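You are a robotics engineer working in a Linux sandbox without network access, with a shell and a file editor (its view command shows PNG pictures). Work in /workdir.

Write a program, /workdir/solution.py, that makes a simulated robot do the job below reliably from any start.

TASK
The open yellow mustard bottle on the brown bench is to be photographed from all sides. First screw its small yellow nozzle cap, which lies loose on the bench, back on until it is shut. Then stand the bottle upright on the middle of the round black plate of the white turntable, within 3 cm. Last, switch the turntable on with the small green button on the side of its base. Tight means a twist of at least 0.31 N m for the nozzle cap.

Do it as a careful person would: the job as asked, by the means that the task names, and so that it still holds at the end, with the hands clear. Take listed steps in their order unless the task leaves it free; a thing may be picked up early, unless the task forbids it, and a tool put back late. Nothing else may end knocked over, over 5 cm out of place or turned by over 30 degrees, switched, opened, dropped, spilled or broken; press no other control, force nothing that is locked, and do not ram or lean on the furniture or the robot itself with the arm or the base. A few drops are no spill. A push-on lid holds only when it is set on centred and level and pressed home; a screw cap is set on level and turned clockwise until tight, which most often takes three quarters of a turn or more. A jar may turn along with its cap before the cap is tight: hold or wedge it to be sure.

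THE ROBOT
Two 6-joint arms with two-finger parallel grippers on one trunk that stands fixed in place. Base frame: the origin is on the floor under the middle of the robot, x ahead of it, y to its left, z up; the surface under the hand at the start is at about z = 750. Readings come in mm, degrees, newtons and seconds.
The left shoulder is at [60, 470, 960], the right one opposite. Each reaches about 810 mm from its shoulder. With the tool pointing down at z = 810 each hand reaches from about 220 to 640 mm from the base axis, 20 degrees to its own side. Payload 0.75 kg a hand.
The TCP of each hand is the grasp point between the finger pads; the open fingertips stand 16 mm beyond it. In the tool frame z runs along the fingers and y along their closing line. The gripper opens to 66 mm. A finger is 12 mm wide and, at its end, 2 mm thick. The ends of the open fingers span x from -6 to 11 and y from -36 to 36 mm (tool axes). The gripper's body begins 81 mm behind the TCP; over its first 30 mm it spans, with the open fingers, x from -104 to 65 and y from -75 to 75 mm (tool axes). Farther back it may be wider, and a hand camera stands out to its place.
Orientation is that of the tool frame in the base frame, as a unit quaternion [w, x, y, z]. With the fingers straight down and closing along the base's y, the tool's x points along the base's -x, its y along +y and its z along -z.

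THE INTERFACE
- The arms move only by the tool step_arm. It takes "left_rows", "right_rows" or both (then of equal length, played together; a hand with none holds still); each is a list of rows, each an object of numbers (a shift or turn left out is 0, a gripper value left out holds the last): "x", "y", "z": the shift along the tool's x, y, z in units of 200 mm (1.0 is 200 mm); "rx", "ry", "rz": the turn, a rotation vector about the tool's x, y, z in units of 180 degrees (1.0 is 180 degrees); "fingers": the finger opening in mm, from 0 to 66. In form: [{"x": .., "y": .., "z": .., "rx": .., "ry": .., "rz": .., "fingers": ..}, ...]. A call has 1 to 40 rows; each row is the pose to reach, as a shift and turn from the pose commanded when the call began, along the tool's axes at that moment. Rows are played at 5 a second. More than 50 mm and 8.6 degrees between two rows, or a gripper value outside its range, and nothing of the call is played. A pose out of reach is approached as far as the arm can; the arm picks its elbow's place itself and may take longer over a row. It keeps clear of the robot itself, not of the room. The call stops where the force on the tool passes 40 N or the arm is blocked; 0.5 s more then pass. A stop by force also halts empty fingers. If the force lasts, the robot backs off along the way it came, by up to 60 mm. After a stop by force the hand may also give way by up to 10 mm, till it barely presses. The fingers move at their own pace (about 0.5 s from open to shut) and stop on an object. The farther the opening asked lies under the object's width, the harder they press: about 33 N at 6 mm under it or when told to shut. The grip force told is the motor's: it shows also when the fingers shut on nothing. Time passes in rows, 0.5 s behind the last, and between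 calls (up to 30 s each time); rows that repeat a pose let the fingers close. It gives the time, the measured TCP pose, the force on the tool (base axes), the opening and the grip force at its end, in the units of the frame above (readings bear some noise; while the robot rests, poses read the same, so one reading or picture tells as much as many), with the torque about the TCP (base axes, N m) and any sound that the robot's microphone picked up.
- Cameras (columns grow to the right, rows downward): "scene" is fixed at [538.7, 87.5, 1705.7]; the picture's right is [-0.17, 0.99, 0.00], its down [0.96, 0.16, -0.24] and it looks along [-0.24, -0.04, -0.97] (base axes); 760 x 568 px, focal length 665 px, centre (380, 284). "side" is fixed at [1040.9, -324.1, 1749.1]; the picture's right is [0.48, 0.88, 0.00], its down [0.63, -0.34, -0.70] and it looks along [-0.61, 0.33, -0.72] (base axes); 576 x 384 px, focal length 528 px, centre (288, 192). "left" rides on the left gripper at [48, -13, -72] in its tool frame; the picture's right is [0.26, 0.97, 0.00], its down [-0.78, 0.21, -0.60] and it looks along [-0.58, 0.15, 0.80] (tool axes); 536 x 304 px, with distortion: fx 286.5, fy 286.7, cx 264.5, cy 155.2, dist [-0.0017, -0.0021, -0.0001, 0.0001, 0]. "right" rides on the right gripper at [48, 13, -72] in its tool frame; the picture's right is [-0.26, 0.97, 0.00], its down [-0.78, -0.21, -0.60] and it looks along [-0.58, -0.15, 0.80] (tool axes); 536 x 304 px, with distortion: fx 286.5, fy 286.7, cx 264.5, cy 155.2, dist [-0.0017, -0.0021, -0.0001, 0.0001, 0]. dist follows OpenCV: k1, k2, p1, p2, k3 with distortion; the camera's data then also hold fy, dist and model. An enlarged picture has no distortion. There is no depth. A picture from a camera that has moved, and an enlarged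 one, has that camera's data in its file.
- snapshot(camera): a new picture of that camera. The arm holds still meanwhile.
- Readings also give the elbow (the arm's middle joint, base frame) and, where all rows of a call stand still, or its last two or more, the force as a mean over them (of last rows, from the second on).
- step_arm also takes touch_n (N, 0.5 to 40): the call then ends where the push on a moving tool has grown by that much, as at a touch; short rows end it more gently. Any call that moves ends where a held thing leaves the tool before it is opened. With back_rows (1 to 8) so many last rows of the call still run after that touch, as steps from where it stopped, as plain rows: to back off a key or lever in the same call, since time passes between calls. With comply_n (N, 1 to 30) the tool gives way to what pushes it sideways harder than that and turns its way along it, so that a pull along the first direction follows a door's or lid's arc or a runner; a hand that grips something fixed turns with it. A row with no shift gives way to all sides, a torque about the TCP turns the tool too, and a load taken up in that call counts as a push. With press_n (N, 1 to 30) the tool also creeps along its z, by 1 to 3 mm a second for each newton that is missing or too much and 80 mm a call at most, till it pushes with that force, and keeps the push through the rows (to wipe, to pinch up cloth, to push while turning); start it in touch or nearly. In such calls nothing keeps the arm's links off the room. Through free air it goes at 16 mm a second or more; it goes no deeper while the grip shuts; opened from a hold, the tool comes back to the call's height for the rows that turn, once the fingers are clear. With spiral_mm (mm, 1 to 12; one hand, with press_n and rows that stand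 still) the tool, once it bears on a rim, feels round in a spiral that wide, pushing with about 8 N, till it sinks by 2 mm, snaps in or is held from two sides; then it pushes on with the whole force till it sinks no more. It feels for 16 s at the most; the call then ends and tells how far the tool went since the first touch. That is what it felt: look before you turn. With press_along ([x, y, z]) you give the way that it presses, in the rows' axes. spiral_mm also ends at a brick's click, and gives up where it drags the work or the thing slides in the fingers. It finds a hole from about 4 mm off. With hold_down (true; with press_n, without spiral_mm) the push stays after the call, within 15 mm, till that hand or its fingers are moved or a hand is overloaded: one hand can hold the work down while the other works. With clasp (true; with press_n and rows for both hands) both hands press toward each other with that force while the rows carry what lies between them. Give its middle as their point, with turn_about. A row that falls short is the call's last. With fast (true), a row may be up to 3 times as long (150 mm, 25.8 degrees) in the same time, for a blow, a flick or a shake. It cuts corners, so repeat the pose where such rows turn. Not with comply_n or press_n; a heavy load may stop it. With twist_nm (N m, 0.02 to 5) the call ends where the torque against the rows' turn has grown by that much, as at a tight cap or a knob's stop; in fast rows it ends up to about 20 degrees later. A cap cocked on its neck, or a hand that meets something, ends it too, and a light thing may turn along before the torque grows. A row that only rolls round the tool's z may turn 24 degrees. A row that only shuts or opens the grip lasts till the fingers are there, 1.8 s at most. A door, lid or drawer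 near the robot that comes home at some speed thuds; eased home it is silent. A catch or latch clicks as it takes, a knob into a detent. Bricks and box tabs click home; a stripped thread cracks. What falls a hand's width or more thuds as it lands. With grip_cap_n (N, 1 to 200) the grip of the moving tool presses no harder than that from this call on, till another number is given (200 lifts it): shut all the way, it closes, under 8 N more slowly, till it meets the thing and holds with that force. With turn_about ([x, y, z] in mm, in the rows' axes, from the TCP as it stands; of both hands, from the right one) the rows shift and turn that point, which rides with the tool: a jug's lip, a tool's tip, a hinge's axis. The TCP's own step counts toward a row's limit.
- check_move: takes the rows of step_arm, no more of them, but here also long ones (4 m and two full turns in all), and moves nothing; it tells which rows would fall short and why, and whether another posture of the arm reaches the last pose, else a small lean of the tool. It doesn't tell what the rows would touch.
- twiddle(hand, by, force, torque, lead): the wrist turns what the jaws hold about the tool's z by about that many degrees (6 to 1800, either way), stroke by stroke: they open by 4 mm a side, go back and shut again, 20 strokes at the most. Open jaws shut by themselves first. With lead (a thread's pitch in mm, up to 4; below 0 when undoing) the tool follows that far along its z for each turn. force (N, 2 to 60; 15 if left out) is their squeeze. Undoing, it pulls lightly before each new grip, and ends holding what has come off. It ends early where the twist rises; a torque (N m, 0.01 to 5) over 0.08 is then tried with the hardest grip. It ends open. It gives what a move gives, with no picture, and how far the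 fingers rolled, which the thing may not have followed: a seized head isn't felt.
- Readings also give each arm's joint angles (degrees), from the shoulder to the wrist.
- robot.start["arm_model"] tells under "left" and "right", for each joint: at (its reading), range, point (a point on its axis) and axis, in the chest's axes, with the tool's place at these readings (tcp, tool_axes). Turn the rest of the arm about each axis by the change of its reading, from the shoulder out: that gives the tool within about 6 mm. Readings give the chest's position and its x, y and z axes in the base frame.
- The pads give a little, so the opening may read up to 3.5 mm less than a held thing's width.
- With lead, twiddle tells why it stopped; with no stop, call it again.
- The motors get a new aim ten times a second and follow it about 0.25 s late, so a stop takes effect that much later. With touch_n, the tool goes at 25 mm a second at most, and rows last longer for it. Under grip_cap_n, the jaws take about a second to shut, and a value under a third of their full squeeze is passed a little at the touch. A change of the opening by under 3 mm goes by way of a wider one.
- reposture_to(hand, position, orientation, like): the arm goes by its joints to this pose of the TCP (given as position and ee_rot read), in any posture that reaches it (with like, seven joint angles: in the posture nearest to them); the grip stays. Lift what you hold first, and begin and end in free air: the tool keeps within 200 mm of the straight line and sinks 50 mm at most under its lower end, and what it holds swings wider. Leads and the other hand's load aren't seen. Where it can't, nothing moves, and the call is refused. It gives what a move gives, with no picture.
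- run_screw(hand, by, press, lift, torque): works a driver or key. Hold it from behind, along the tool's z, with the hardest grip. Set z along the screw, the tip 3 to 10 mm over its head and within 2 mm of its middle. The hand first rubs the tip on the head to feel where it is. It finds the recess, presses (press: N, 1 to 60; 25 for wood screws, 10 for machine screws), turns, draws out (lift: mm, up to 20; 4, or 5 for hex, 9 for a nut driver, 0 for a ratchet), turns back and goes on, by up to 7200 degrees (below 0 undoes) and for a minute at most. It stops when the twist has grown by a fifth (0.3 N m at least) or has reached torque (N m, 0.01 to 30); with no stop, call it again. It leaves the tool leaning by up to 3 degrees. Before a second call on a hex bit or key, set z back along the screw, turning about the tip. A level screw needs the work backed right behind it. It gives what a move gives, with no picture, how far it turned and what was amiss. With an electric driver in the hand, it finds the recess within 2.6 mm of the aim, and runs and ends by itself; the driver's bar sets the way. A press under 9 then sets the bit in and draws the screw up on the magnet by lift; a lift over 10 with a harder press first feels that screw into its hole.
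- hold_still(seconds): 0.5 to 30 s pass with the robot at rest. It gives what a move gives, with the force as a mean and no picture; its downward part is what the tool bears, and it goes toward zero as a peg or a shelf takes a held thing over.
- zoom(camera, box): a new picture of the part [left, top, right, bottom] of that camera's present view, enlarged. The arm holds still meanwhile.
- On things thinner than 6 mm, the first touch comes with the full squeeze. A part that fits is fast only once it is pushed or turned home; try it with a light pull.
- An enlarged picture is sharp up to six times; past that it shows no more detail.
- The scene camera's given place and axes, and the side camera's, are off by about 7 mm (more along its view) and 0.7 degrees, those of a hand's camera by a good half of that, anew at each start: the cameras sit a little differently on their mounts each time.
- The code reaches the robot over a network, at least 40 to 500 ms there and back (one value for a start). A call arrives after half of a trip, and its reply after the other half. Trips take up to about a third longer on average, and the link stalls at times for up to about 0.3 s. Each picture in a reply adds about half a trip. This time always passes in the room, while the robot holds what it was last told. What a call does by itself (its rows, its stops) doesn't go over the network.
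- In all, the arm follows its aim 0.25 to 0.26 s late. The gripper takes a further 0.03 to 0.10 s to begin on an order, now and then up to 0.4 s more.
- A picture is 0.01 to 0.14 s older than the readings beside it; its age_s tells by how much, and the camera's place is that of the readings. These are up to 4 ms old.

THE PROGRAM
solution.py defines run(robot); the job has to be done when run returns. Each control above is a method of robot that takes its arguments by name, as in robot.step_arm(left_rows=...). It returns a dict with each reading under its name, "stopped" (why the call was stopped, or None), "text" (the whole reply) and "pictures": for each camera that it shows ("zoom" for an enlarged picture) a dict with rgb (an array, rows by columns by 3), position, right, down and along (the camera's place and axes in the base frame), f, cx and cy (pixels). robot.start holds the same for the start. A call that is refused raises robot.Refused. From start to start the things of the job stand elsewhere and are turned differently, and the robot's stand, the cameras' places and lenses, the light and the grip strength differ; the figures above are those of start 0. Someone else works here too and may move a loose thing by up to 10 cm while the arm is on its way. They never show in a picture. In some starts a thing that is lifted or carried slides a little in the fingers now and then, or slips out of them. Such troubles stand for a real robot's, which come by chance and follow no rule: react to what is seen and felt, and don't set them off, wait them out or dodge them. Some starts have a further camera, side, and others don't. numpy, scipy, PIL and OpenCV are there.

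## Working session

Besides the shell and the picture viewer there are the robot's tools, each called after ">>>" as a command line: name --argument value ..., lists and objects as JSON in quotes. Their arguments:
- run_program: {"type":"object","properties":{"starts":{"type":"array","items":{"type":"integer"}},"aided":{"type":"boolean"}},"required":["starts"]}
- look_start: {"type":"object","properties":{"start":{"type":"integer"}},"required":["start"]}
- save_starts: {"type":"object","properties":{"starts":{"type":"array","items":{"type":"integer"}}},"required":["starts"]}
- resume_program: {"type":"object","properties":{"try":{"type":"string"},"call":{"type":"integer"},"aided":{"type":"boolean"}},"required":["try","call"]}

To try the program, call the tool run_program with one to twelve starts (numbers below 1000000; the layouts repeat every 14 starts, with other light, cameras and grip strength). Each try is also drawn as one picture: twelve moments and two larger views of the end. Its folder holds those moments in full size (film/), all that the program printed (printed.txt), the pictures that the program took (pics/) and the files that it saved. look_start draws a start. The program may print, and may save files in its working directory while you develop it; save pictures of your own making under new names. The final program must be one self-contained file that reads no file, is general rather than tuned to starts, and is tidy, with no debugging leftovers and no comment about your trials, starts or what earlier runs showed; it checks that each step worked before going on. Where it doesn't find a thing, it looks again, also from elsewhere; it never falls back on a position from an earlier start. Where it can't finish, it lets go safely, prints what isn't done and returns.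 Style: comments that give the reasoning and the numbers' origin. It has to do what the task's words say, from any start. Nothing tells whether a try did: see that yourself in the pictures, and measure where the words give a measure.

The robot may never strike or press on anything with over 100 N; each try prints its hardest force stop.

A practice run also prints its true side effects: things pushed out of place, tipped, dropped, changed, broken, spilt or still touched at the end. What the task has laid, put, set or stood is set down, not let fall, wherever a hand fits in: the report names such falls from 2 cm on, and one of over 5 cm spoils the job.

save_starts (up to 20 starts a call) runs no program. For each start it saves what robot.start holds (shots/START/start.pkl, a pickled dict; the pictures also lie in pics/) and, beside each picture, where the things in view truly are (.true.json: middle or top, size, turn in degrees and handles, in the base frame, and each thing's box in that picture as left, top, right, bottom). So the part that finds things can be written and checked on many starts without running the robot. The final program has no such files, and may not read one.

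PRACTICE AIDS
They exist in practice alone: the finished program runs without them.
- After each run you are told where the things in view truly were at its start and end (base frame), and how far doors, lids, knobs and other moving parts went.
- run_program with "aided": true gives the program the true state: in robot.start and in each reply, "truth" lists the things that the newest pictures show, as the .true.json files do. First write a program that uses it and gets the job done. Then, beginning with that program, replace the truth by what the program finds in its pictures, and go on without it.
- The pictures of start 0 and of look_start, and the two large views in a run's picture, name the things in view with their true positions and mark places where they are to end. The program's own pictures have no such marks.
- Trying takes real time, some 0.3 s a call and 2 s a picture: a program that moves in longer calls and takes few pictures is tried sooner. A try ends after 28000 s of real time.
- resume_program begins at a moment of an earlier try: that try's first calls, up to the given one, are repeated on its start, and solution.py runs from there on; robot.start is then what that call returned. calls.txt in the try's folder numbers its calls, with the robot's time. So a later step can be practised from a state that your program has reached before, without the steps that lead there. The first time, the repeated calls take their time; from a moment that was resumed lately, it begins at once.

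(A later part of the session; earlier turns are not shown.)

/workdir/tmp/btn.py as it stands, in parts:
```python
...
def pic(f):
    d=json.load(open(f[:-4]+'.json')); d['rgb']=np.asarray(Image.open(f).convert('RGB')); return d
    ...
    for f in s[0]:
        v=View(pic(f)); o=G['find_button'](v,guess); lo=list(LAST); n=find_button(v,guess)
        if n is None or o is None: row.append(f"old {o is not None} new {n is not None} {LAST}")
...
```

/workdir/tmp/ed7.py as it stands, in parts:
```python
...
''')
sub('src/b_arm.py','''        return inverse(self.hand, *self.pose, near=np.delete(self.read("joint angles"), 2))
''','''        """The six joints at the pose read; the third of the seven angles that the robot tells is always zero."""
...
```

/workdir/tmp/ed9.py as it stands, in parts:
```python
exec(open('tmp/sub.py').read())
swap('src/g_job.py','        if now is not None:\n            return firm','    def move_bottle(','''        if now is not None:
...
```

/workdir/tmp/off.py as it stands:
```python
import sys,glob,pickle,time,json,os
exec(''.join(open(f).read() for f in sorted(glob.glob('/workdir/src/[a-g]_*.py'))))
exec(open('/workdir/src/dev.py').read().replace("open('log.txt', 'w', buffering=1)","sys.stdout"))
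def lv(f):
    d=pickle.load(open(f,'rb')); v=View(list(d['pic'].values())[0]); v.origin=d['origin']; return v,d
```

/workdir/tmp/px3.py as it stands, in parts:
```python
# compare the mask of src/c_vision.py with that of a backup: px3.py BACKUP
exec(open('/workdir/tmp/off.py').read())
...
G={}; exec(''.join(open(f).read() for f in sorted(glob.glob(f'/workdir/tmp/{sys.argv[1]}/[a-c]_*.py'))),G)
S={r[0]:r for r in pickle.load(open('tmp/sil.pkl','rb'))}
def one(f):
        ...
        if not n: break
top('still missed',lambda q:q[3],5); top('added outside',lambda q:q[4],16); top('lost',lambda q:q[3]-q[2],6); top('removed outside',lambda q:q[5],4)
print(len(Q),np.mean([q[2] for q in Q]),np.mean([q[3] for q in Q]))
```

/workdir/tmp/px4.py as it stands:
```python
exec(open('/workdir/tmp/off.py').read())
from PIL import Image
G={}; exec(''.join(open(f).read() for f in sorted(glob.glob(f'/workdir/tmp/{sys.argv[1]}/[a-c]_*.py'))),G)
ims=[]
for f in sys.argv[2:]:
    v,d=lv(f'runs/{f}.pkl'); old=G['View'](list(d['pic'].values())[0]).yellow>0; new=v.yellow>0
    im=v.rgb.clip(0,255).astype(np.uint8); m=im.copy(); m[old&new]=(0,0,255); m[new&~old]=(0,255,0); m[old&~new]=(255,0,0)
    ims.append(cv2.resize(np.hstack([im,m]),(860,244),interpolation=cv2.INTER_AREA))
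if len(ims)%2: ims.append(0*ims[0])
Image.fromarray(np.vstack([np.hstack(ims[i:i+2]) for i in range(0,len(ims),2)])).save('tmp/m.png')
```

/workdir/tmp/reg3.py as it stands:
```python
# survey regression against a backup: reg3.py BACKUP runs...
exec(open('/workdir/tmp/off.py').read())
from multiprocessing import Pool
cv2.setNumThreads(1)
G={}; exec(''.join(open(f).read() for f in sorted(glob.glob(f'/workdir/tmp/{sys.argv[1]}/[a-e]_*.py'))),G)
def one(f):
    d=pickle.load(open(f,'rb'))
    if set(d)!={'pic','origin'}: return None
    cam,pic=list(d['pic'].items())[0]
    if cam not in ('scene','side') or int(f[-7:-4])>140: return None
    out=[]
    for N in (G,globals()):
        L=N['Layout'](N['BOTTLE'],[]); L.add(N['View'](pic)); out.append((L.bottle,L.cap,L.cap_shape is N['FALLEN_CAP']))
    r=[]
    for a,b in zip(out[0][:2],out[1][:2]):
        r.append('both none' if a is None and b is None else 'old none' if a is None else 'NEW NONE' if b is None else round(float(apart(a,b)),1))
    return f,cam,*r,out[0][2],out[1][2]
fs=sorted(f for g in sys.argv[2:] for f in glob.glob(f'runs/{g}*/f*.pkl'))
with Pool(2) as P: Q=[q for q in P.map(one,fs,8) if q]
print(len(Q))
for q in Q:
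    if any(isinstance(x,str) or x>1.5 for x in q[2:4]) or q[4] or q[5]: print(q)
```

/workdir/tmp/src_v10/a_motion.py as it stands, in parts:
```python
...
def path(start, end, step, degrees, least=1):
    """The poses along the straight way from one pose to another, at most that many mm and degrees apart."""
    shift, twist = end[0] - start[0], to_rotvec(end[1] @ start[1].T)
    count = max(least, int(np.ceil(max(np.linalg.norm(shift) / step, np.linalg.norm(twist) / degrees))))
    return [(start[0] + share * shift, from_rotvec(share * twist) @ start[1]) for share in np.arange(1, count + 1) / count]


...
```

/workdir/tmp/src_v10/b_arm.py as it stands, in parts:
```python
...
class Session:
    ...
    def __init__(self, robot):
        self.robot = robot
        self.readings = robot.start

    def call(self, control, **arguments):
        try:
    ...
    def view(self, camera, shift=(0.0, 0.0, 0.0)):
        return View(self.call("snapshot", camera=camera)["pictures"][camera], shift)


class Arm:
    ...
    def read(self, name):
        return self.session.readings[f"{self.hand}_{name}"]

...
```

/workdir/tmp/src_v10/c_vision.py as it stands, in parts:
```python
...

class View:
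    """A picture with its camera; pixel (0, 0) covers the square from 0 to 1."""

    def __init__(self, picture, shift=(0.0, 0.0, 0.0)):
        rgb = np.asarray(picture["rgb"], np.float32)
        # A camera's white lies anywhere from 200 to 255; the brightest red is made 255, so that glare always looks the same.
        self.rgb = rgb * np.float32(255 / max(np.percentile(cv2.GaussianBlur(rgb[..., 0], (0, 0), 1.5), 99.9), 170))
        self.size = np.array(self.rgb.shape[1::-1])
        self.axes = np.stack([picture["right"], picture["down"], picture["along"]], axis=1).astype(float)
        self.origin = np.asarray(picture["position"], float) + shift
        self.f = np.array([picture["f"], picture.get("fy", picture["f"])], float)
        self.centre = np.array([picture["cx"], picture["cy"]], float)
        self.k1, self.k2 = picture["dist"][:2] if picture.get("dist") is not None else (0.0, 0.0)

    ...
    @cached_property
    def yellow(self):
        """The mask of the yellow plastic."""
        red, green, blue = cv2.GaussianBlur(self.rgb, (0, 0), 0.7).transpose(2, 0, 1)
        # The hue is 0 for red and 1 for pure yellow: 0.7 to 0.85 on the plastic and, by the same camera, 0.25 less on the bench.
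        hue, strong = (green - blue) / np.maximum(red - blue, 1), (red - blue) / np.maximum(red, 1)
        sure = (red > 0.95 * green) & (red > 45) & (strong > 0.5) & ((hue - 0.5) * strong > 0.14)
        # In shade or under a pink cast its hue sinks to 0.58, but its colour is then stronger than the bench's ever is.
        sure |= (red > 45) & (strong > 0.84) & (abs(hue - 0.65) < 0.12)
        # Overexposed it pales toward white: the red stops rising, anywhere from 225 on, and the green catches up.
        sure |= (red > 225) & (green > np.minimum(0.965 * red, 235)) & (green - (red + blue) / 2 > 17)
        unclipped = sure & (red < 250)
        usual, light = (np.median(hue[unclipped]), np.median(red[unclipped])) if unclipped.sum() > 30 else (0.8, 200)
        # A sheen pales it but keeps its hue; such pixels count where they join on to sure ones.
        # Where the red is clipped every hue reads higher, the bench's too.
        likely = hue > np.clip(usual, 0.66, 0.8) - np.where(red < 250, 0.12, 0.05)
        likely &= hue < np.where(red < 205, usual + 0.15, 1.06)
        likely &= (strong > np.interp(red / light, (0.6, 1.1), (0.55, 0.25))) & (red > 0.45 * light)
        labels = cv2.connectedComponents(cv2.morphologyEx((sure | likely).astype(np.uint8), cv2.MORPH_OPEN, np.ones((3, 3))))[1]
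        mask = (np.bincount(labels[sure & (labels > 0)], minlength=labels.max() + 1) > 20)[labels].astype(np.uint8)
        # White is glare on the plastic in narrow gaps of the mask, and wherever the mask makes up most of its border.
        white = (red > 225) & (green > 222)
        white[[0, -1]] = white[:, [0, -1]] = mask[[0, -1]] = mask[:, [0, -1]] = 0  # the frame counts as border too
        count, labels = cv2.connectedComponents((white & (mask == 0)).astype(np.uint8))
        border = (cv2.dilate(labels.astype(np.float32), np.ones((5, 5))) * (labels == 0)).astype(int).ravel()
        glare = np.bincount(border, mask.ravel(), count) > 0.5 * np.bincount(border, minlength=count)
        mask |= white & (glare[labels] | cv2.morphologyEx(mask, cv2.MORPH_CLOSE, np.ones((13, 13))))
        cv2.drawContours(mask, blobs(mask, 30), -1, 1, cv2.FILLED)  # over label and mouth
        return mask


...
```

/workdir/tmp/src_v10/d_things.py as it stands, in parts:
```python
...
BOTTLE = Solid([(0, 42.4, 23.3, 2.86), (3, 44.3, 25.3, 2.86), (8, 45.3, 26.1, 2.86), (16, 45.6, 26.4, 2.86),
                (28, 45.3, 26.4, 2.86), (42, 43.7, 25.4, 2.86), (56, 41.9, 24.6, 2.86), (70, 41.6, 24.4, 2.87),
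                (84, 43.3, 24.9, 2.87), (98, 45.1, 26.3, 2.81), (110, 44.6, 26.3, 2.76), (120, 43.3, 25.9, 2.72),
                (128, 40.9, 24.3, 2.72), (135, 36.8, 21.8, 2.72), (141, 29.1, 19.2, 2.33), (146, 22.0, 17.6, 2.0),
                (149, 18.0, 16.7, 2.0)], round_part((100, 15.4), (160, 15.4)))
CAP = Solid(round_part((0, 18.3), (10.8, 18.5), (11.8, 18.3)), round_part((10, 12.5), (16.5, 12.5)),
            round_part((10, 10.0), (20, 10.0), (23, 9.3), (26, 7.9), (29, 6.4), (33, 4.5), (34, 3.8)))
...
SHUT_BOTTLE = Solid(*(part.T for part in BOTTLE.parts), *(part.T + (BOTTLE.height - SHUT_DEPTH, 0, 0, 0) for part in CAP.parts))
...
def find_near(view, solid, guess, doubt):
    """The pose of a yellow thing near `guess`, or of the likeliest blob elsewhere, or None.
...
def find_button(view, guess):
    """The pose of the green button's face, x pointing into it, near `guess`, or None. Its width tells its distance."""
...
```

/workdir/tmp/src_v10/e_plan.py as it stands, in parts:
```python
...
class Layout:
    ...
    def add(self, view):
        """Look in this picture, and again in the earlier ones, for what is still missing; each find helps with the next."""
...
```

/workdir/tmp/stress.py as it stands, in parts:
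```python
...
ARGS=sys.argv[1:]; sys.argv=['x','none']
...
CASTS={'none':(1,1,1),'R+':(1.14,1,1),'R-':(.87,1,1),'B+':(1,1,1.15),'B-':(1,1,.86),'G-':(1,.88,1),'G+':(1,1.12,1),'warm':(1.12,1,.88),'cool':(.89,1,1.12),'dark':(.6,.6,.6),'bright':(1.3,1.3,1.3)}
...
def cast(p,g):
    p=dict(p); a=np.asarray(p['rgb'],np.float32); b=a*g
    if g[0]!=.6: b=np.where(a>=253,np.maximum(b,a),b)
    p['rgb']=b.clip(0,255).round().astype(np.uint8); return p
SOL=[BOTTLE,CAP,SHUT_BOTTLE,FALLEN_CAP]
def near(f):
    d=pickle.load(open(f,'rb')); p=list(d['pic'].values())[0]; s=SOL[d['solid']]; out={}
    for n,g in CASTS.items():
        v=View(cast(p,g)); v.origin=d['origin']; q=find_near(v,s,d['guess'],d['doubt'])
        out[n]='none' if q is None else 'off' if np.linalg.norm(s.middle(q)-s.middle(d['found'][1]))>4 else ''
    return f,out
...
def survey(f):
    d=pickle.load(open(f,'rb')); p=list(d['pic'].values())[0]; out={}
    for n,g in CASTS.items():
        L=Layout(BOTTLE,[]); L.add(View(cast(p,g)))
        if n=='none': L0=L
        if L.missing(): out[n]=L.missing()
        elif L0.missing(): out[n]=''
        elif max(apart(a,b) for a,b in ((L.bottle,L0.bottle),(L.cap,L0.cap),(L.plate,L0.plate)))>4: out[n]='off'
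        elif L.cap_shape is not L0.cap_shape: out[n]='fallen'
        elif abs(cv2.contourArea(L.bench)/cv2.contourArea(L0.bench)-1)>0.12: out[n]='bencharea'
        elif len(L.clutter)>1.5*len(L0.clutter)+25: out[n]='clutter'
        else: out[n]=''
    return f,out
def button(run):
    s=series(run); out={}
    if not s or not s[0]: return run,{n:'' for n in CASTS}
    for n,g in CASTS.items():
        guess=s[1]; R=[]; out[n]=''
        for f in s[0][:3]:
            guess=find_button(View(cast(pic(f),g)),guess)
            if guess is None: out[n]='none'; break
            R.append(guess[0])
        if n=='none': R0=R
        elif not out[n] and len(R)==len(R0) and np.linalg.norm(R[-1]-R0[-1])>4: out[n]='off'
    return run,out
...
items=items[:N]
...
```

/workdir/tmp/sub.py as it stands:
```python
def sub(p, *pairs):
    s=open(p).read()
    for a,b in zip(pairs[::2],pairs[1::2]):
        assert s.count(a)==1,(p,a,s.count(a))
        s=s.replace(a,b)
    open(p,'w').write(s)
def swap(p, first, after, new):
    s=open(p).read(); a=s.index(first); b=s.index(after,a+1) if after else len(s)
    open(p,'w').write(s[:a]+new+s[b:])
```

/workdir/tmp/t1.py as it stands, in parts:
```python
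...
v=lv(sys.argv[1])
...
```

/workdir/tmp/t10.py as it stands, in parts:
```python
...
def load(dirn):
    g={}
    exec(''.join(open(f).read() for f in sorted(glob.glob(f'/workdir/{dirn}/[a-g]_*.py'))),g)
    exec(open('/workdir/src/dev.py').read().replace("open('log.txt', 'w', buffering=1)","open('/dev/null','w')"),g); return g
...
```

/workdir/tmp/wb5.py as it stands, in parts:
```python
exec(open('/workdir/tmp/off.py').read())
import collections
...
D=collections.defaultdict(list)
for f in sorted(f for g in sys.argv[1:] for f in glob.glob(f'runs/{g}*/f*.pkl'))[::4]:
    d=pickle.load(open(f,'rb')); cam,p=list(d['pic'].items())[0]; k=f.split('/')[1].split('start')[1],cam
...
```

```bash
cd /workdir && python3 - <<'E'
exec(open('tmp/sub.py').read())
sub('src/c_vision.py',
'''class View:
    """A picture with its camera; pixel (0, 0) covers the square from 0 to 1."""

    def __init__(self, picture, shift=(0.0, 0.0, 0.0)):
        rgb = np.asarray(picture["rgb"], np.float32)
''','''def colour_cast(picture):
    """By what factor the camera's red over green, and its green over blue, exceed the usual."""
    rgb = cv2.GaussianBlur(np.asarray(picture["rgb"], np.float32), (0, 0), 1.5) + 0.5
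    light = rgb.max(-1)
    red, _, blue = rgb[(light > 15) & (light < 240) & (rgb.min(-1) > 0.55 * light)].T
    # Of the nearly grey things the bluest tenth counts, for light off the bench reddens the others; it usually gives 1.035.
    return np.clip(np.sqrt(np.percentile(red / blue, 10)) / 1.035, 0.87, 1.15) if len(red) else 1.0


class View:
    """A picture, freed of that colour cast, with its camera; pixel (0, 0) covers the square from 0 to 1."""

    def __init__(self, picture, cast=1.0, shift=(0.0, 0.0, 0.0)):
        # The correction fades out toward 255, so that overexposed white stays white.
        rgb = np.dstack([np.interp(channel, (0, 180, 255), (0, 180 * cast**power, 255))
                         for power, channel in enumerate(np.moveaxis(picture["rgb"], -1, 0))]).astype(np.float32)
''')
sub('src/b_arm.py',
'''        self.readings = robot.start
''','''        self.readings = robot.start
        self.casts = {camera: colour_cast(picture) for camera, picture in robot.start["pictures"].items()}
''','''["pictures"][camera], shift)''','''["pictures"][camera], self.casts[camera], shift)''')
s=open('tmp/stress.py').read()
s=s.replace("SOL=[BOTTLE","""def CV(f,cam,p,g):
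    r=f.split('/')[:2]; c=colour_cast(cast(pic('/'.join(r)+f'/pics/000_{cam}.png'),g)) if not os.environ.get('NOWB') else 1.0
    return View(cast(p,g),c)
SOL=[BOTTLE""")
s=s.replace("v=View(cast(p,g)); v.origin","v=CV(f,list(d['pic'])[0],p,g); v.origin").replace("L.add(View(cast(p,g)))","L.add(CV(f,list(d['pic'])[0],p,g))").replace("find_button(View(cast(pic(f),g)),guess)","find_button(CV(f,f[:-4].split('_')[-1],pic(f),g),guess)")
open('tmp/stress.py','w').write(s)
s=open('tmp/off.py').read()
s=s.replace("v=View(list(d['pic'].values())[0]);","cam,p=list(d['pic'].items())[0]; v=View(p,castof(f,cam));")
s+='''
from functools import lru_cache
@lru_cache(999)
def _cast(f): return colour_cast({'rgb':np.asarray(Image.open(f).convert('RGB'))}) if os.path.exists(f) else 1.0
def castof(f,cam): return _cast(os.path.dirname(f)+f'/pics/000_{cam}.png')
'''
open('tmp/off.py','w').write(s)
E
export TEMP=1; python3 tmp/stress.py near 200 051 052 053 054; python3 tmp/stress.py both 80 051 052 053 054; python3 tmp/stress.py survey 60 049 051 052 053 054;  python3 tmp/stress.py button 60 051 052 053 054
```

```text
near 200
none    {'off': 3} 054_start207/f164 051_start178/f209 052_start191/f073
-18     {'off': 4} 054_start207/f164 053_start198/f196 051_start178/f209 051_start167/f053
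-12     {'off': 2} 054_start207/f164 051_start178/f209
+12     {'none': 2, 'off': 3} 054_start206/f076 052_start191/f171 054_start208/f141 053_start196/f072
+18     {'none': 5, 'off': 2} 054_start206/f076 051_start177/f058 054_start206/f072 054_start209/f067
pink    {'none': 1, 'off': 4} 054_start206/f076 051_start177/f058 052_start191/f171 051_start167/f053
teal    {'off': 5} 054_start207/f164 053_start198/f196 051_start178/f209 051_start167/f053
both 80
none    {}
-18     {'none': 4} 051_start179/f082 054_start211/f100 052_start187/f136 054_start206/f151
-12     {'none': 1} 054_start211/f100
+12     {}
+18     {'none': 2} 054_start206/f119 053_start200/f219
pink    {}
teal    {'none': 3} 054_start211/f100 054_start206/f151 052_start190/f124
survey 30
none    {}
-18     {'upright bottle': 2} 054_start209/f006 053_start200/f006
-12     {'upright bottle': 1, 'off': 1} 053_start200/f006 052_start193/f006
+12     {}
+18     {'upright bottle': 1} 049_start159/f006
pink    {}
teal    {'upright bottle': 2, 'off': 1} 054_start209/f006 053_start200/f006 049_start158/f006
button 48
none    {}
-18     {}
-12     {'off': 1} 051_start181
+12     {}
+18     {}
pink    {}
teal    {'off': 1} 051_start181
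```

```bash
cd /workdir && cat > tmp/stressv.py <<'E'
# stressv.py run/fNNN:cast ... -> tmp/m.png
import sys
A=sys.argv[1:]; sys.argv=['x','a','1']
exec(open('/workdir/tmp/stress.py').read().split("kind,N=ARGS")[0])
ims=[]
for a in A:
    f,n=a.split(':'); f=f'runs/{f}.pkl'; d=pickle.load(open(f,'rb')); cam,p=list(d['pic'].items())[0]; v=CV(f,cam,p,CASTS[n])
    im=v.rgb.clip(0,255).astype(np.uint8); m=im.copy(); m[v.yellow>0]=(0,0,255)
    if cam=='scene': im,m=im[60:364,112:648],m[60:364,112:648]
    ims.append(cv2.resize(np.hstack([im,m]),(760,216),interpolation=cv2.INTER_AREA))
if len(ims)%2: ims.append(0*ims[0])
Image.fromarray(np.vstack([np.hstack(ims[i:i+2]) for i in range(0,len(ims),2)])).save('tmp/m.png')
E
TEMP=1 python3 tmp/stressv.py 053_start200/f006:-12 054_start209/f006:teal 054_start211/f100:-12 054_start206/f076:+12 052_start191/f171:+12 054_start206/f119:+18
```

```text
(no output)
```

View /workdir/tmp/m.png

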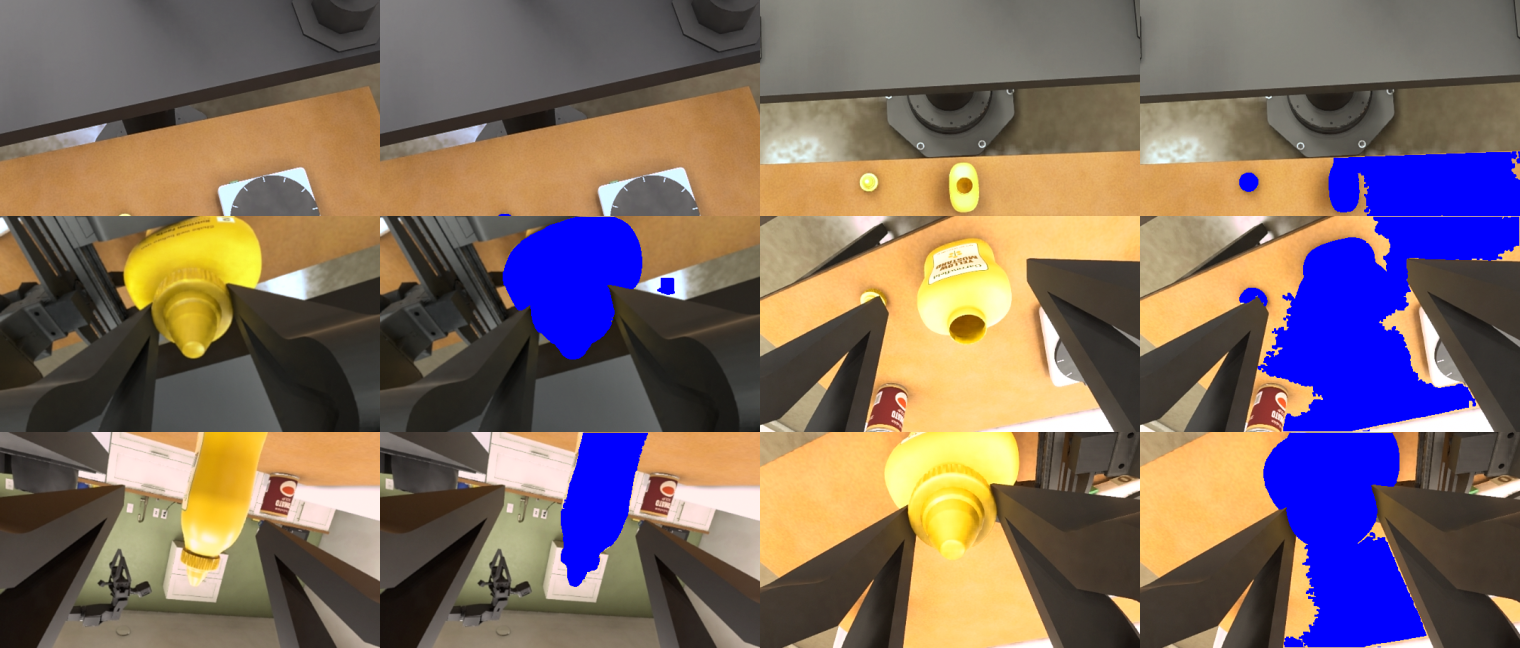

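```bash
cd /workdir && cat > tmp/lk.py <<'E'
exec(open('/workdir/tmp/off.py').read())
from multiprocessing import Pool
cv2.setNumThreads(1)
src=open('src/c_vision.py').read(); a=src.index('    def yellow(self):'); b=src.index("        # White is glare")
import textwrap; exec(textwrap.dedent(src[a:b])+"    return sure,mask,hue,red,usual,strong\n")
S={r[0]:r for r in pickle.load(open('tmp/sil.pkl','rb'))}
def one(f):
    v,d=lv(f); sure,mask,hue,red,usual,strong=yellow(v); cam=list(d['pic'])[0]; o=i=pl=be=np.nan
    if f in S:
        m=cv2.imdecode(S[f][2],0); out=cv2.dilate(m,np.ones((7,7)))==0; inner=cv2.erode(m,np.ones((5,5)))>0
        o=(out&(mask>0)&~sure).sum()/max(m.sum(),1); i=(inner&(mask>0)&~sure).sum()/max(m.sum(),1)
        c=inner&(red>=250)&(strong>0.25)&~sure
        if c.sum()>100: pl=np.percentile(hue[c],10)
    c=(cv2.dilate(sure.astype(np.uint8),np.ones((21,21)))==0)&(red>=250)&(strong>0.3)
    if c.sum()>2000: be=np.percentile(hue[c],90)
    return f,cam,mask.sum()/max(sure.sum(),1),o,i,usual,pl,be,sure.sum()
fs=sorted(f for g in sys.argv[1:] for f in glob.glob(f'runs/{g}*/f*.pkl'))[::2]
with Pool(2) as P: Q=P.map(one,fs,16)
np.set_printoptions(precision=2)
for cam in ('scene','left','right'):
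    A=np.array([q[2:] for q in Q if q[1]==cam]); print(cam,len(A))
    for k,n in enumerate(('ratio','out','in','usual','clipped plastic p10','clipped bench p90')):
        if np.isfinite(A[:,k]).any(): print('  ',n,np.isfinite(A[:,k]).sum(),np.nanpercentile(A[:,k],(0,1,10,50,90,99,99.8,100)))
seen=set()
for q in sorted(Q,key=lambda q:-q[2]):
    k=q[0].split('/')[1]
    if k not in seen and len(seen)<14: seen.add(k); print(q[0][5:-4],q[1],np.array(q[2:]))
E
time python3 tmp/lk.py 04 05
```

```text
scene 685
   ratio 685 [1.01 1.03 1.06 1.12 1.21 1.27 1.29 1.29]
   out 27 [0. 0. 0. 0. 0. 0. 0. 0.]
   in 27 [0.   0.   0.   0.02 0.07 0.11 0.12 0.12]
   usual 685 [0.62 0.71 0.73 0.75 0.78 0.83 0.9  0.92]
   clipped plastic p10 1 [0.68 0.68 0.68 0.68 0.68 0.68 0.68 0.68]
   clipped bench p90 8 [0.52 0.52 0.52 0.53 0.57 0.57 0.57 0.57]
left 1455
   ratio 1455 [0.   1.03 1.07 1.29 1.58 1.87 2.09 5.1 ]
   out 1046 [0.   0.   0.   0.   0.01 0.03 0.07 0.23]
   in 1046 [0.   0.   0.02 0.15 0.32 0.44 0.49 0.58]
   usual 1455 [0.6  0.62 0.64 0.7  0.74 0.77 0.8  0.96]
   clipped plastic p10 451 [0.54 0.6  0.67 0.72 0.77 0.8  0.8  0.81]
   clipped bench p90 71 [0.51 0.51 0.54 0.57 0.64 0.7  0.71 0.71]
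right 2344
   ratio 2344 [0.   1.01 1.02 1.05 1.15 1.3  1.53 2.71]
   out 2082 [0.   0.   0.   0.   0.02 0.25 0.46 1.3 ]
   in 2082 [0.   0.   0.   0.02 0.1  0.18 0.25 0.38]
   usual 2344 [0.61 0.69 0.72 0.76 0.8  0.88 0.91 0.95]
   clipped plastic p10 187 [0.55 0.56 0.67 0.72 0.78 0.82 0.83 0.83]
   clipped bench p90 145 [0.49 0.51 0.54 0.57 0.62 0.68 0.7  0.7 ]
044_start142/f218 left [ 5.1  nan  nan  0.7  nan  nan 94. ]
048_start143/f091 right [   2.71     nan     nan    0.71     nan     nan 4242.  ]
042_start124/f175 left [    2.53     0.04     0.58     0.63     0.6      0.64 36687.  ]
049_start152/f237 right [    2.28      nan      nan     0.64      nan      nan 32831.  ]
054_start211/f205 left [    2.09      nan      nan     0.64      nan      nan 39592.  ]
044_start147/f197 left [    2.       0.       0.49     0.65      nan      nan 38898.  ]
050_start166/f229 left [    1.94      nan      nan     0.65      nan     0.59 32019.  ]
051_start173/f031 left [    1.93      nan      nan     0.65      nan      nan 34927.  ]
040_start122/f161 left [    1.93     0.02     0.45     0.66     0.65     0.62 32414.  ]
050_start162/f216 left [    1.92     0.       0.46     0.65      nan      nan 39368.  ]
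052_start182/f197 left [    1.91      nan      nan     0.65      nan     0.62 40565.  ]
051_start167/f186 left [    1.88      nan      nan     0.67      nan      nan 35661.  ]
053_start200/f325 left [    1.87      nan      nan     0.66      nan     0.57 40184.  ]
054_start213/f199 left [    1.86      nan      nan     0.67      nan      nan 38033.  ]
real	0m43.540s
user	1m15.311s
sys	0m6.266s
```

```bash
cd /workdir && python3 - <<'E'
exec(open('tmp/sub.py').read())
swap('src/c_vision.py',"        # The hue is 0 for red","        # White is glare",
'''        # The hue is 0 for red and 1 for pure yellow: 0.7 to 0.85 on the plastic and 0.45 to 0.6 on the bench.
        hue, strong = (green - blue) / np.maximum(red - blue, 1), (red - blue) / np.maximum(red, 1)
        sure = (red > 0.95 * green) & (red > 45) & (strong > 0.5) & ((hue - 0.5) * strong > 0.14)
        # In shade the plastic's hue sinks to 0.58, but its colour is then stronger than the bench's ever is.
        sure |= (red > 45) & (strong > 0.84) & (abs(hue - 0.65) < 0.12)
        # Overexposed it pales toward white: the red stops rising, anywhere from 225 on, and the green catches up.
        sure |= (red > 225) & (green > np.minimum(0.965 * red, 235)) & (green - (red + blue) / 2 > 17)
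        unclipped = sure & (red < 250)
        usual, light = (np.median(hue[unclipped]), np.median(red[unclipped])) if unclipped.sum() > 30 else (0.8, 200)
        # A sheen pales it but keeps its hue; such pixels count where they join on to sure ones.
        likely = hue < np.where(red < 205, usual + 0.15, 1.06)
        likely &= (strong > np.interp(red / light, (0.6, 1.1), (0.55, 0.25))) & (red > 0.45 * light)
        # Where the red is clipped every hue reads higher, the bench's too.
        least = np.where(red < 250, np.clip(usual - 0.12, 0.54, 0.68), np.clip(usual - 0.05, 0.66, 0.75))
        for stricter in (0.0, 0.06, 0.12):
            joined = cv2.morphologyEx((sure | likely & (hue > least + stricter)).astype(np.uint8), cv2.MORPH_OPEN, np.ones((3, 3)))
            count, labels = cv2.connectedComponents(joined)
            mask = (np.bincount(labels[sure & (labels > 0)], minlength=count) > 20)[labels].astype(np.uint8)
            if mask.sum() <= 2.2 * sure.sum():  # a sheen doubles it at the most; any more and it has run out over the bench
                break
''')
E
awk 'length>130' src/c_vision.py; export TEMP=1; python3 tmp/stress.py near 200 051 052 053 054; python3 tmp/stress.py both 80 051 052 053 054; python3 tmp/stress.py survey 60 049 051 052 053 054
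```

```text
            joined = cv2.morphologyEx((sure | likely & (hue > least + stricter)).astype(np.uint8), cv2.MORPH_OPEN, np.ones((3, 3)))
near 200
none    {'off': 3} 054_start207/f164 051_start178/f209 052_start191/f073
-18     {'off': 4} 054_start207/f164 053_start198/f196 051_start178/f209 051_start167/f053
-12     {'off': 2} 054_start207/f164 051_start178/f209
+12     {'off': 4} 052_start191/f171 054_start208/f141 053_start196/f072 052_start191/f073
+18     {'off': 4} 051_start177/f058 054_start207/f164 051_start167/f053 052_start191/f073
pink    {'off': 4} 052_start191/f171 051_start178/f209 051_start167/f053 052_start191/f073
teal    {'off': 5} 054_start207/f164 053_start198/f196 051_start178/f209 051_start167/f053
both 80
none    {}
-18     {'none': 4} 051_start179/f082 054_start211/f100 052_start187/f136 054_start206/f151
-12     {'none': 1} 054_start211/f100
+12     {}
+18     {'none': 2} 054_start206/f119 053_start200/f219
pink    {}
teal    {'none': 3} 054_start211/f100 054_start206/f151 052_start190/f124
survey 30
none    {}
-18     {'upright bottle': 2} 054_start209/f006 053_start200/f006
-12     {'upright bottle': 1, 'off': 1} 053_start200/f006 052_start193/f006
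+12     {}
+18     {}
pink    {}
teal    {'upright bottle': 1, 'off': 1} 053_start200/f006 049_start158/f006
```

```bash
cd /workdir && sed -i "s/top('added outside',lambda q:q\[4\],16)/top('added outside',lambda q:q[4],10)/" tmp/px3.py; python3 tmp/px3.py src_v10 04 05
```

```text
still missed
   050_start166/f085 right 0.0 0.16 0 42
   045_start147/f257 right 0.14 0.14 0 2
   049_start150/f252 left 0.07 0.11 135 42
   052_start193/f176 right 0.06 0.09 0 0
   042_start124/f175 left 0.01 0.09 6 4240
added outside
   050_start168/f194 left 0.01 0.01 15504 176
   054_start209/f029 left 0 0 15236 324
   052_start182/f022 left 0 0 8560 100
   045_start147/f307 left 0 0 7514 2287
   051_start174/f175 left 0 0 6827 47
   053_start194/f250 left 0 0 6704 130
   051_start181/f210 left 0 0 5929 455
   054_start216/f173 left 0 0 5743 569
   045_start137/f219 left 0.02 0.02 5327 214
   040_start112/f235 left 0 0 5319 1463
lost
   050_start166/f085 right 0.0 0.16 0 42
   042_start124/f175 left 0.01 0.09 6 4240
   051_start173/f230 left 0.02 0.07 88 43
   049_start150/f252 left 0.07 0.11 135 42
   053_start198/f028 right 0.01 0.04 214 0
   040_start116/f063 right 0.03 0.06 707 0
removed outside
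   040_start117/f029 left 0 0 1416 17903
   041_start112/f028 left 0 0 777 16648
   050_start167/f702 left 0 0 259 13727
   052_start192/f228 left 0 0 1875 10448
9119 0.0053562473346570084 0.005558088683601716
```

```bash
cd /workdir && python3 tmp/px4.py src_v10 050_start166/f085 050_start168/f194 054_start209/f029 052_start182/f022 049_start150/f252 054_start207/f164 052_start191/f073 053_start194/f250
```

```text
(no output)
```

View /workdir/tmp/m.png

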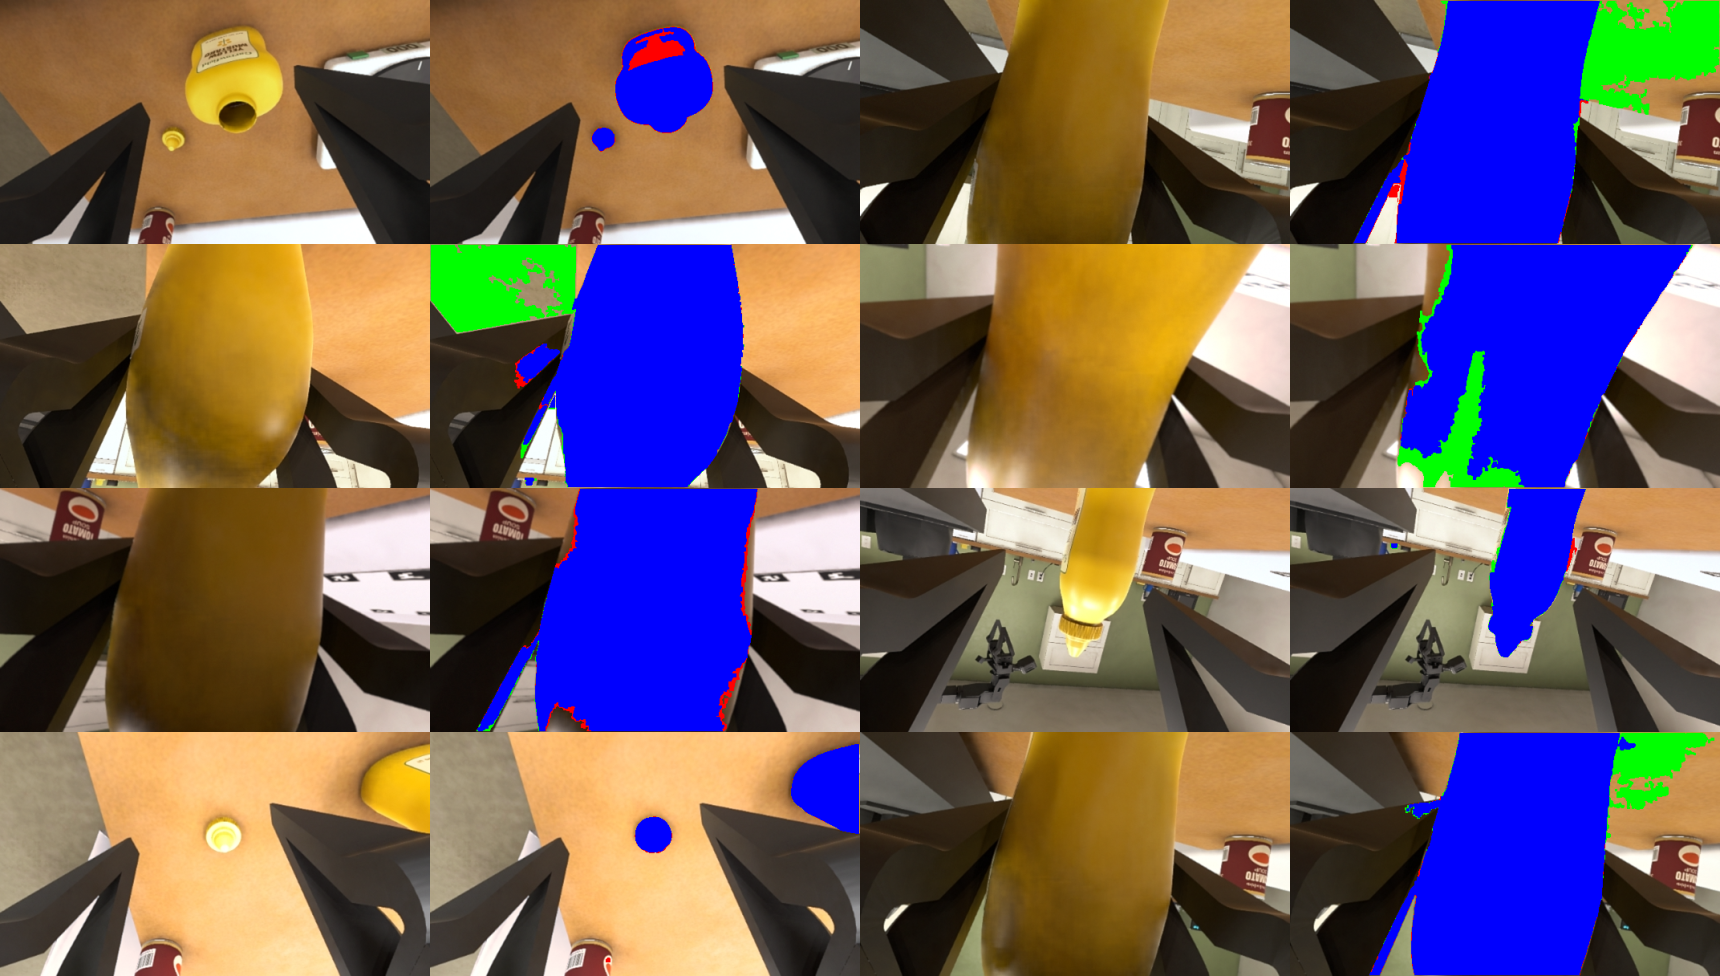

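```bash
cd /workdir && cat > tmp/reg4.py <<'E'
# in-hand and approach fits: count of misses, median share, scatter between successive in-hand looks
exec(open('/workdir/tmp/off.py').read())
from multiprocessing import Pool
cv2.setNumThreads(1)
LASTF=[]
def dfit(view,solid,found,guess,doubt): LASTF[:]=[max(f[0] for f in found)] if found else []
def one(f):
    d=pickle.load(open(f,'rb'))
    if d.get('solid') not in (0,2) or list(d['pic'])[0]=='scene' or (d['doubt'][2]!=25 and d['found'] is not None and d['found'][0]>0.75): return None
    v,d=lv(f); p=find_near(v,[BOTTLE,CAP,SHUT_BOTTLE][d['solid']],d['guess'],d['doubt'])
    return f,d['doubt'][2]==25,np.nan if p is None else LASTF[0],np.nan if p is None else p[0][2]-d['guess'][0][2]
fs=sorted(f for g in sys.argv[1:] for f in glob.glob(f'runs/{g}*/f*.pkl'))
with Pool(2) as P: R=[r for r in P.map(one,fs,8) if r]
for ih in (True,False):
    A=np.array([r[2:] for r in R if r[1]==ih]); print('in-hand' if ih else 'approach',len(A),'none',np.isnan(A[:,0]).sum(),'share',(100*np.nanpercentile(A[:,0],(10,50))).round(),'|dz|',np.nanpercentile(abs(A[:,1]),(50,90,98)))
print([r[0][5:-4] for r in R if not r[1] and np.isnan(r[2])][:12])
E
python3 - <<'E'
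exec(open('tmp/sub.py').read())
sub('src/c_vision.py','''            joined = cv2.morphologyEx((sure | likely & (hue > least + stricter)).astype(np.uint8), cv2.MORPH_OPEN, np.ones((3, 3)))
            count, labels = cv2.connectedComponents(joined)
''','''            either = (sure | (likely & (hue > least + stricter))).astype(np.uint8)
            count, labels = cv2.connectedComponents(cv2.morphologyEx(either, cv2.MORPH_OPEN, np.ones((3, 3))))
''')
E
for fl in 0.54 0.57 0.59; do sed -i -E "s/usual - 0.12, 0\.5[0-9], 0.68/usual - 0.12, $fl, 0.68/" src/c_vision.py; echo floor $fl; python3 tmp/reg4.py 051 052 053 054; done
```

```text
floor 0.54
in-hand 817 none 61 share [52. 78.] |dz| [ 1.8  5.1 10.1]
approach 72 none 0 share [65. 74.] |dz| [ 2.5 13.  21.9]
[]
floor 0.57
in-hand 817 none 77 share [53. 78.] |dz| [ 1.8  4.8 10.2]
approach 72 none 0 share [65. 74.] |dz| [ 2.5 13.  21.9]
[]
floor 0.59
in-hand 817 none 146 share [52. 77.] |dz| [1.8 4.9 9.9]
approach 72 none 0 share [65. 74.] |dz| [ 2.5 13.  21.9]
[]
```

```bash
cd /workdir && sed -i -E "s/usual - 0.12, 0\.5[0-9], 0.68/usual - 0.12, 0.54, 0.68/" src/c_vision.py && sed -i "s/L.add(N\['View'\](pic))/L.add(N['View'](pic) if N is G else View(pic,castof(f,cam)))/" tmp/reg3.py && python3 tmp/reg3.py src_v10 04 05 | cut -c1-140 | head -24; sed -i "s/src_v7/src_v10/; s/v=View(pic(f)); o=G\['find_button'\](v,guess); lo=list(LAST); n=find_button(v,guess)/v=View(pic(f),castof(run+'\/x',f[:-4].split('_')[-1])); o=G['find_button'](G['View'](pic(f)),guess); lo=list(LAST); n=find_button(v,guess)/" tmp/btn.py; python3 tmp/btn.py cmp 049 050 051 052 053 054 | cut -c1-200 | tail -8; ./build.sh
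```

```text
427
('runs/044_start142/f108.pkl', 'scene', 0.1, 'both none', False, False)
('runs/044_start142/f109.pkl', 'side', 0.0, 'both none', False, False)
('runs/044_start142/f128.pkl', 'scene', 0.0, 'both none', False, False)
('runs/045_start136/f115.pkl', 'scene', 0.0, 'both none', False, False)
('runs/045_start136/f116.pkl', 'side', 0.0, 'both none', False, False)
('runs/045_start136/f135.pkl', 'scene', 0.0, 'both none', False, False)
('runs/045_start137/f123.pkl', 'scene', 0.0, 'both none', False, False)
('runs/045_start137/f124.pkl', 'side', 0.1, 'both none', False, False)
('runs/045_start145/f108.pkl', 'scene', 0.2, 0.0, True, True)
('runs/046_start136/f035.pkl', 'scene', 0.0, 0.2, True, True)
('runs/046_start136/f067.pkl', 'scene', 0.0, 0.1, True, True)
('runs/046_start136/f068.pkl', 'scene', 0.0, 0.0, True, True)
('runs/046_start137/f036.pkl', 'scene', 0.0, 0.1, True, True)
('runs/046_start137/f068.pkl', 'scene', 0.0, 0.1, True, True)
('runs/046_start139/f035.pkl', 'scene', 0.0, 0.0, True, True)
('runs/046_start141/f041.pkl', 'scene', 0.1, 0.0, True, True)
('runs/046_start141/f087.pkl', 'scene', 0.0, 0.0, True, True)
('runs/046_start143/f037.pkl', 'scene', 0.1, 0.0, True, True)
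('runs/046_start143/f043.pkl', 'scene', 0.0, 0.1, True, True)
('runs/046_start145/f037.pkl', 'scene', 0.0, 0.1, True, True)
('runs/046_start145/f072.pkl', 'scene', 0.1, 0.0, True, True)
('runs/046_start145/f073.pkl', 'scene', 0.1, 0.1, True, True)
('runs/046_start145/f106.pkl', 'scene', 0.0, 0.3, True, True)
049_start150 [ 4.9  1.3 -4.7] [21.0, 0.77] [20.3, 0.82]
051_start181 [-2.9 -0.4  1.6] [18.0, 0.79] [18.4, 0.79]
053_start194 [-2.8  0.2  2.4] [20.0, 0.82] [20.5, 0.8]
247 [ 0.  0. -0.] [0.6 0.1 0.5] [[74. 74.]
 [76. 77.]
 [79. 79.]
 [84. 84.]
 [86. 85.]]
1922 solution.py
```

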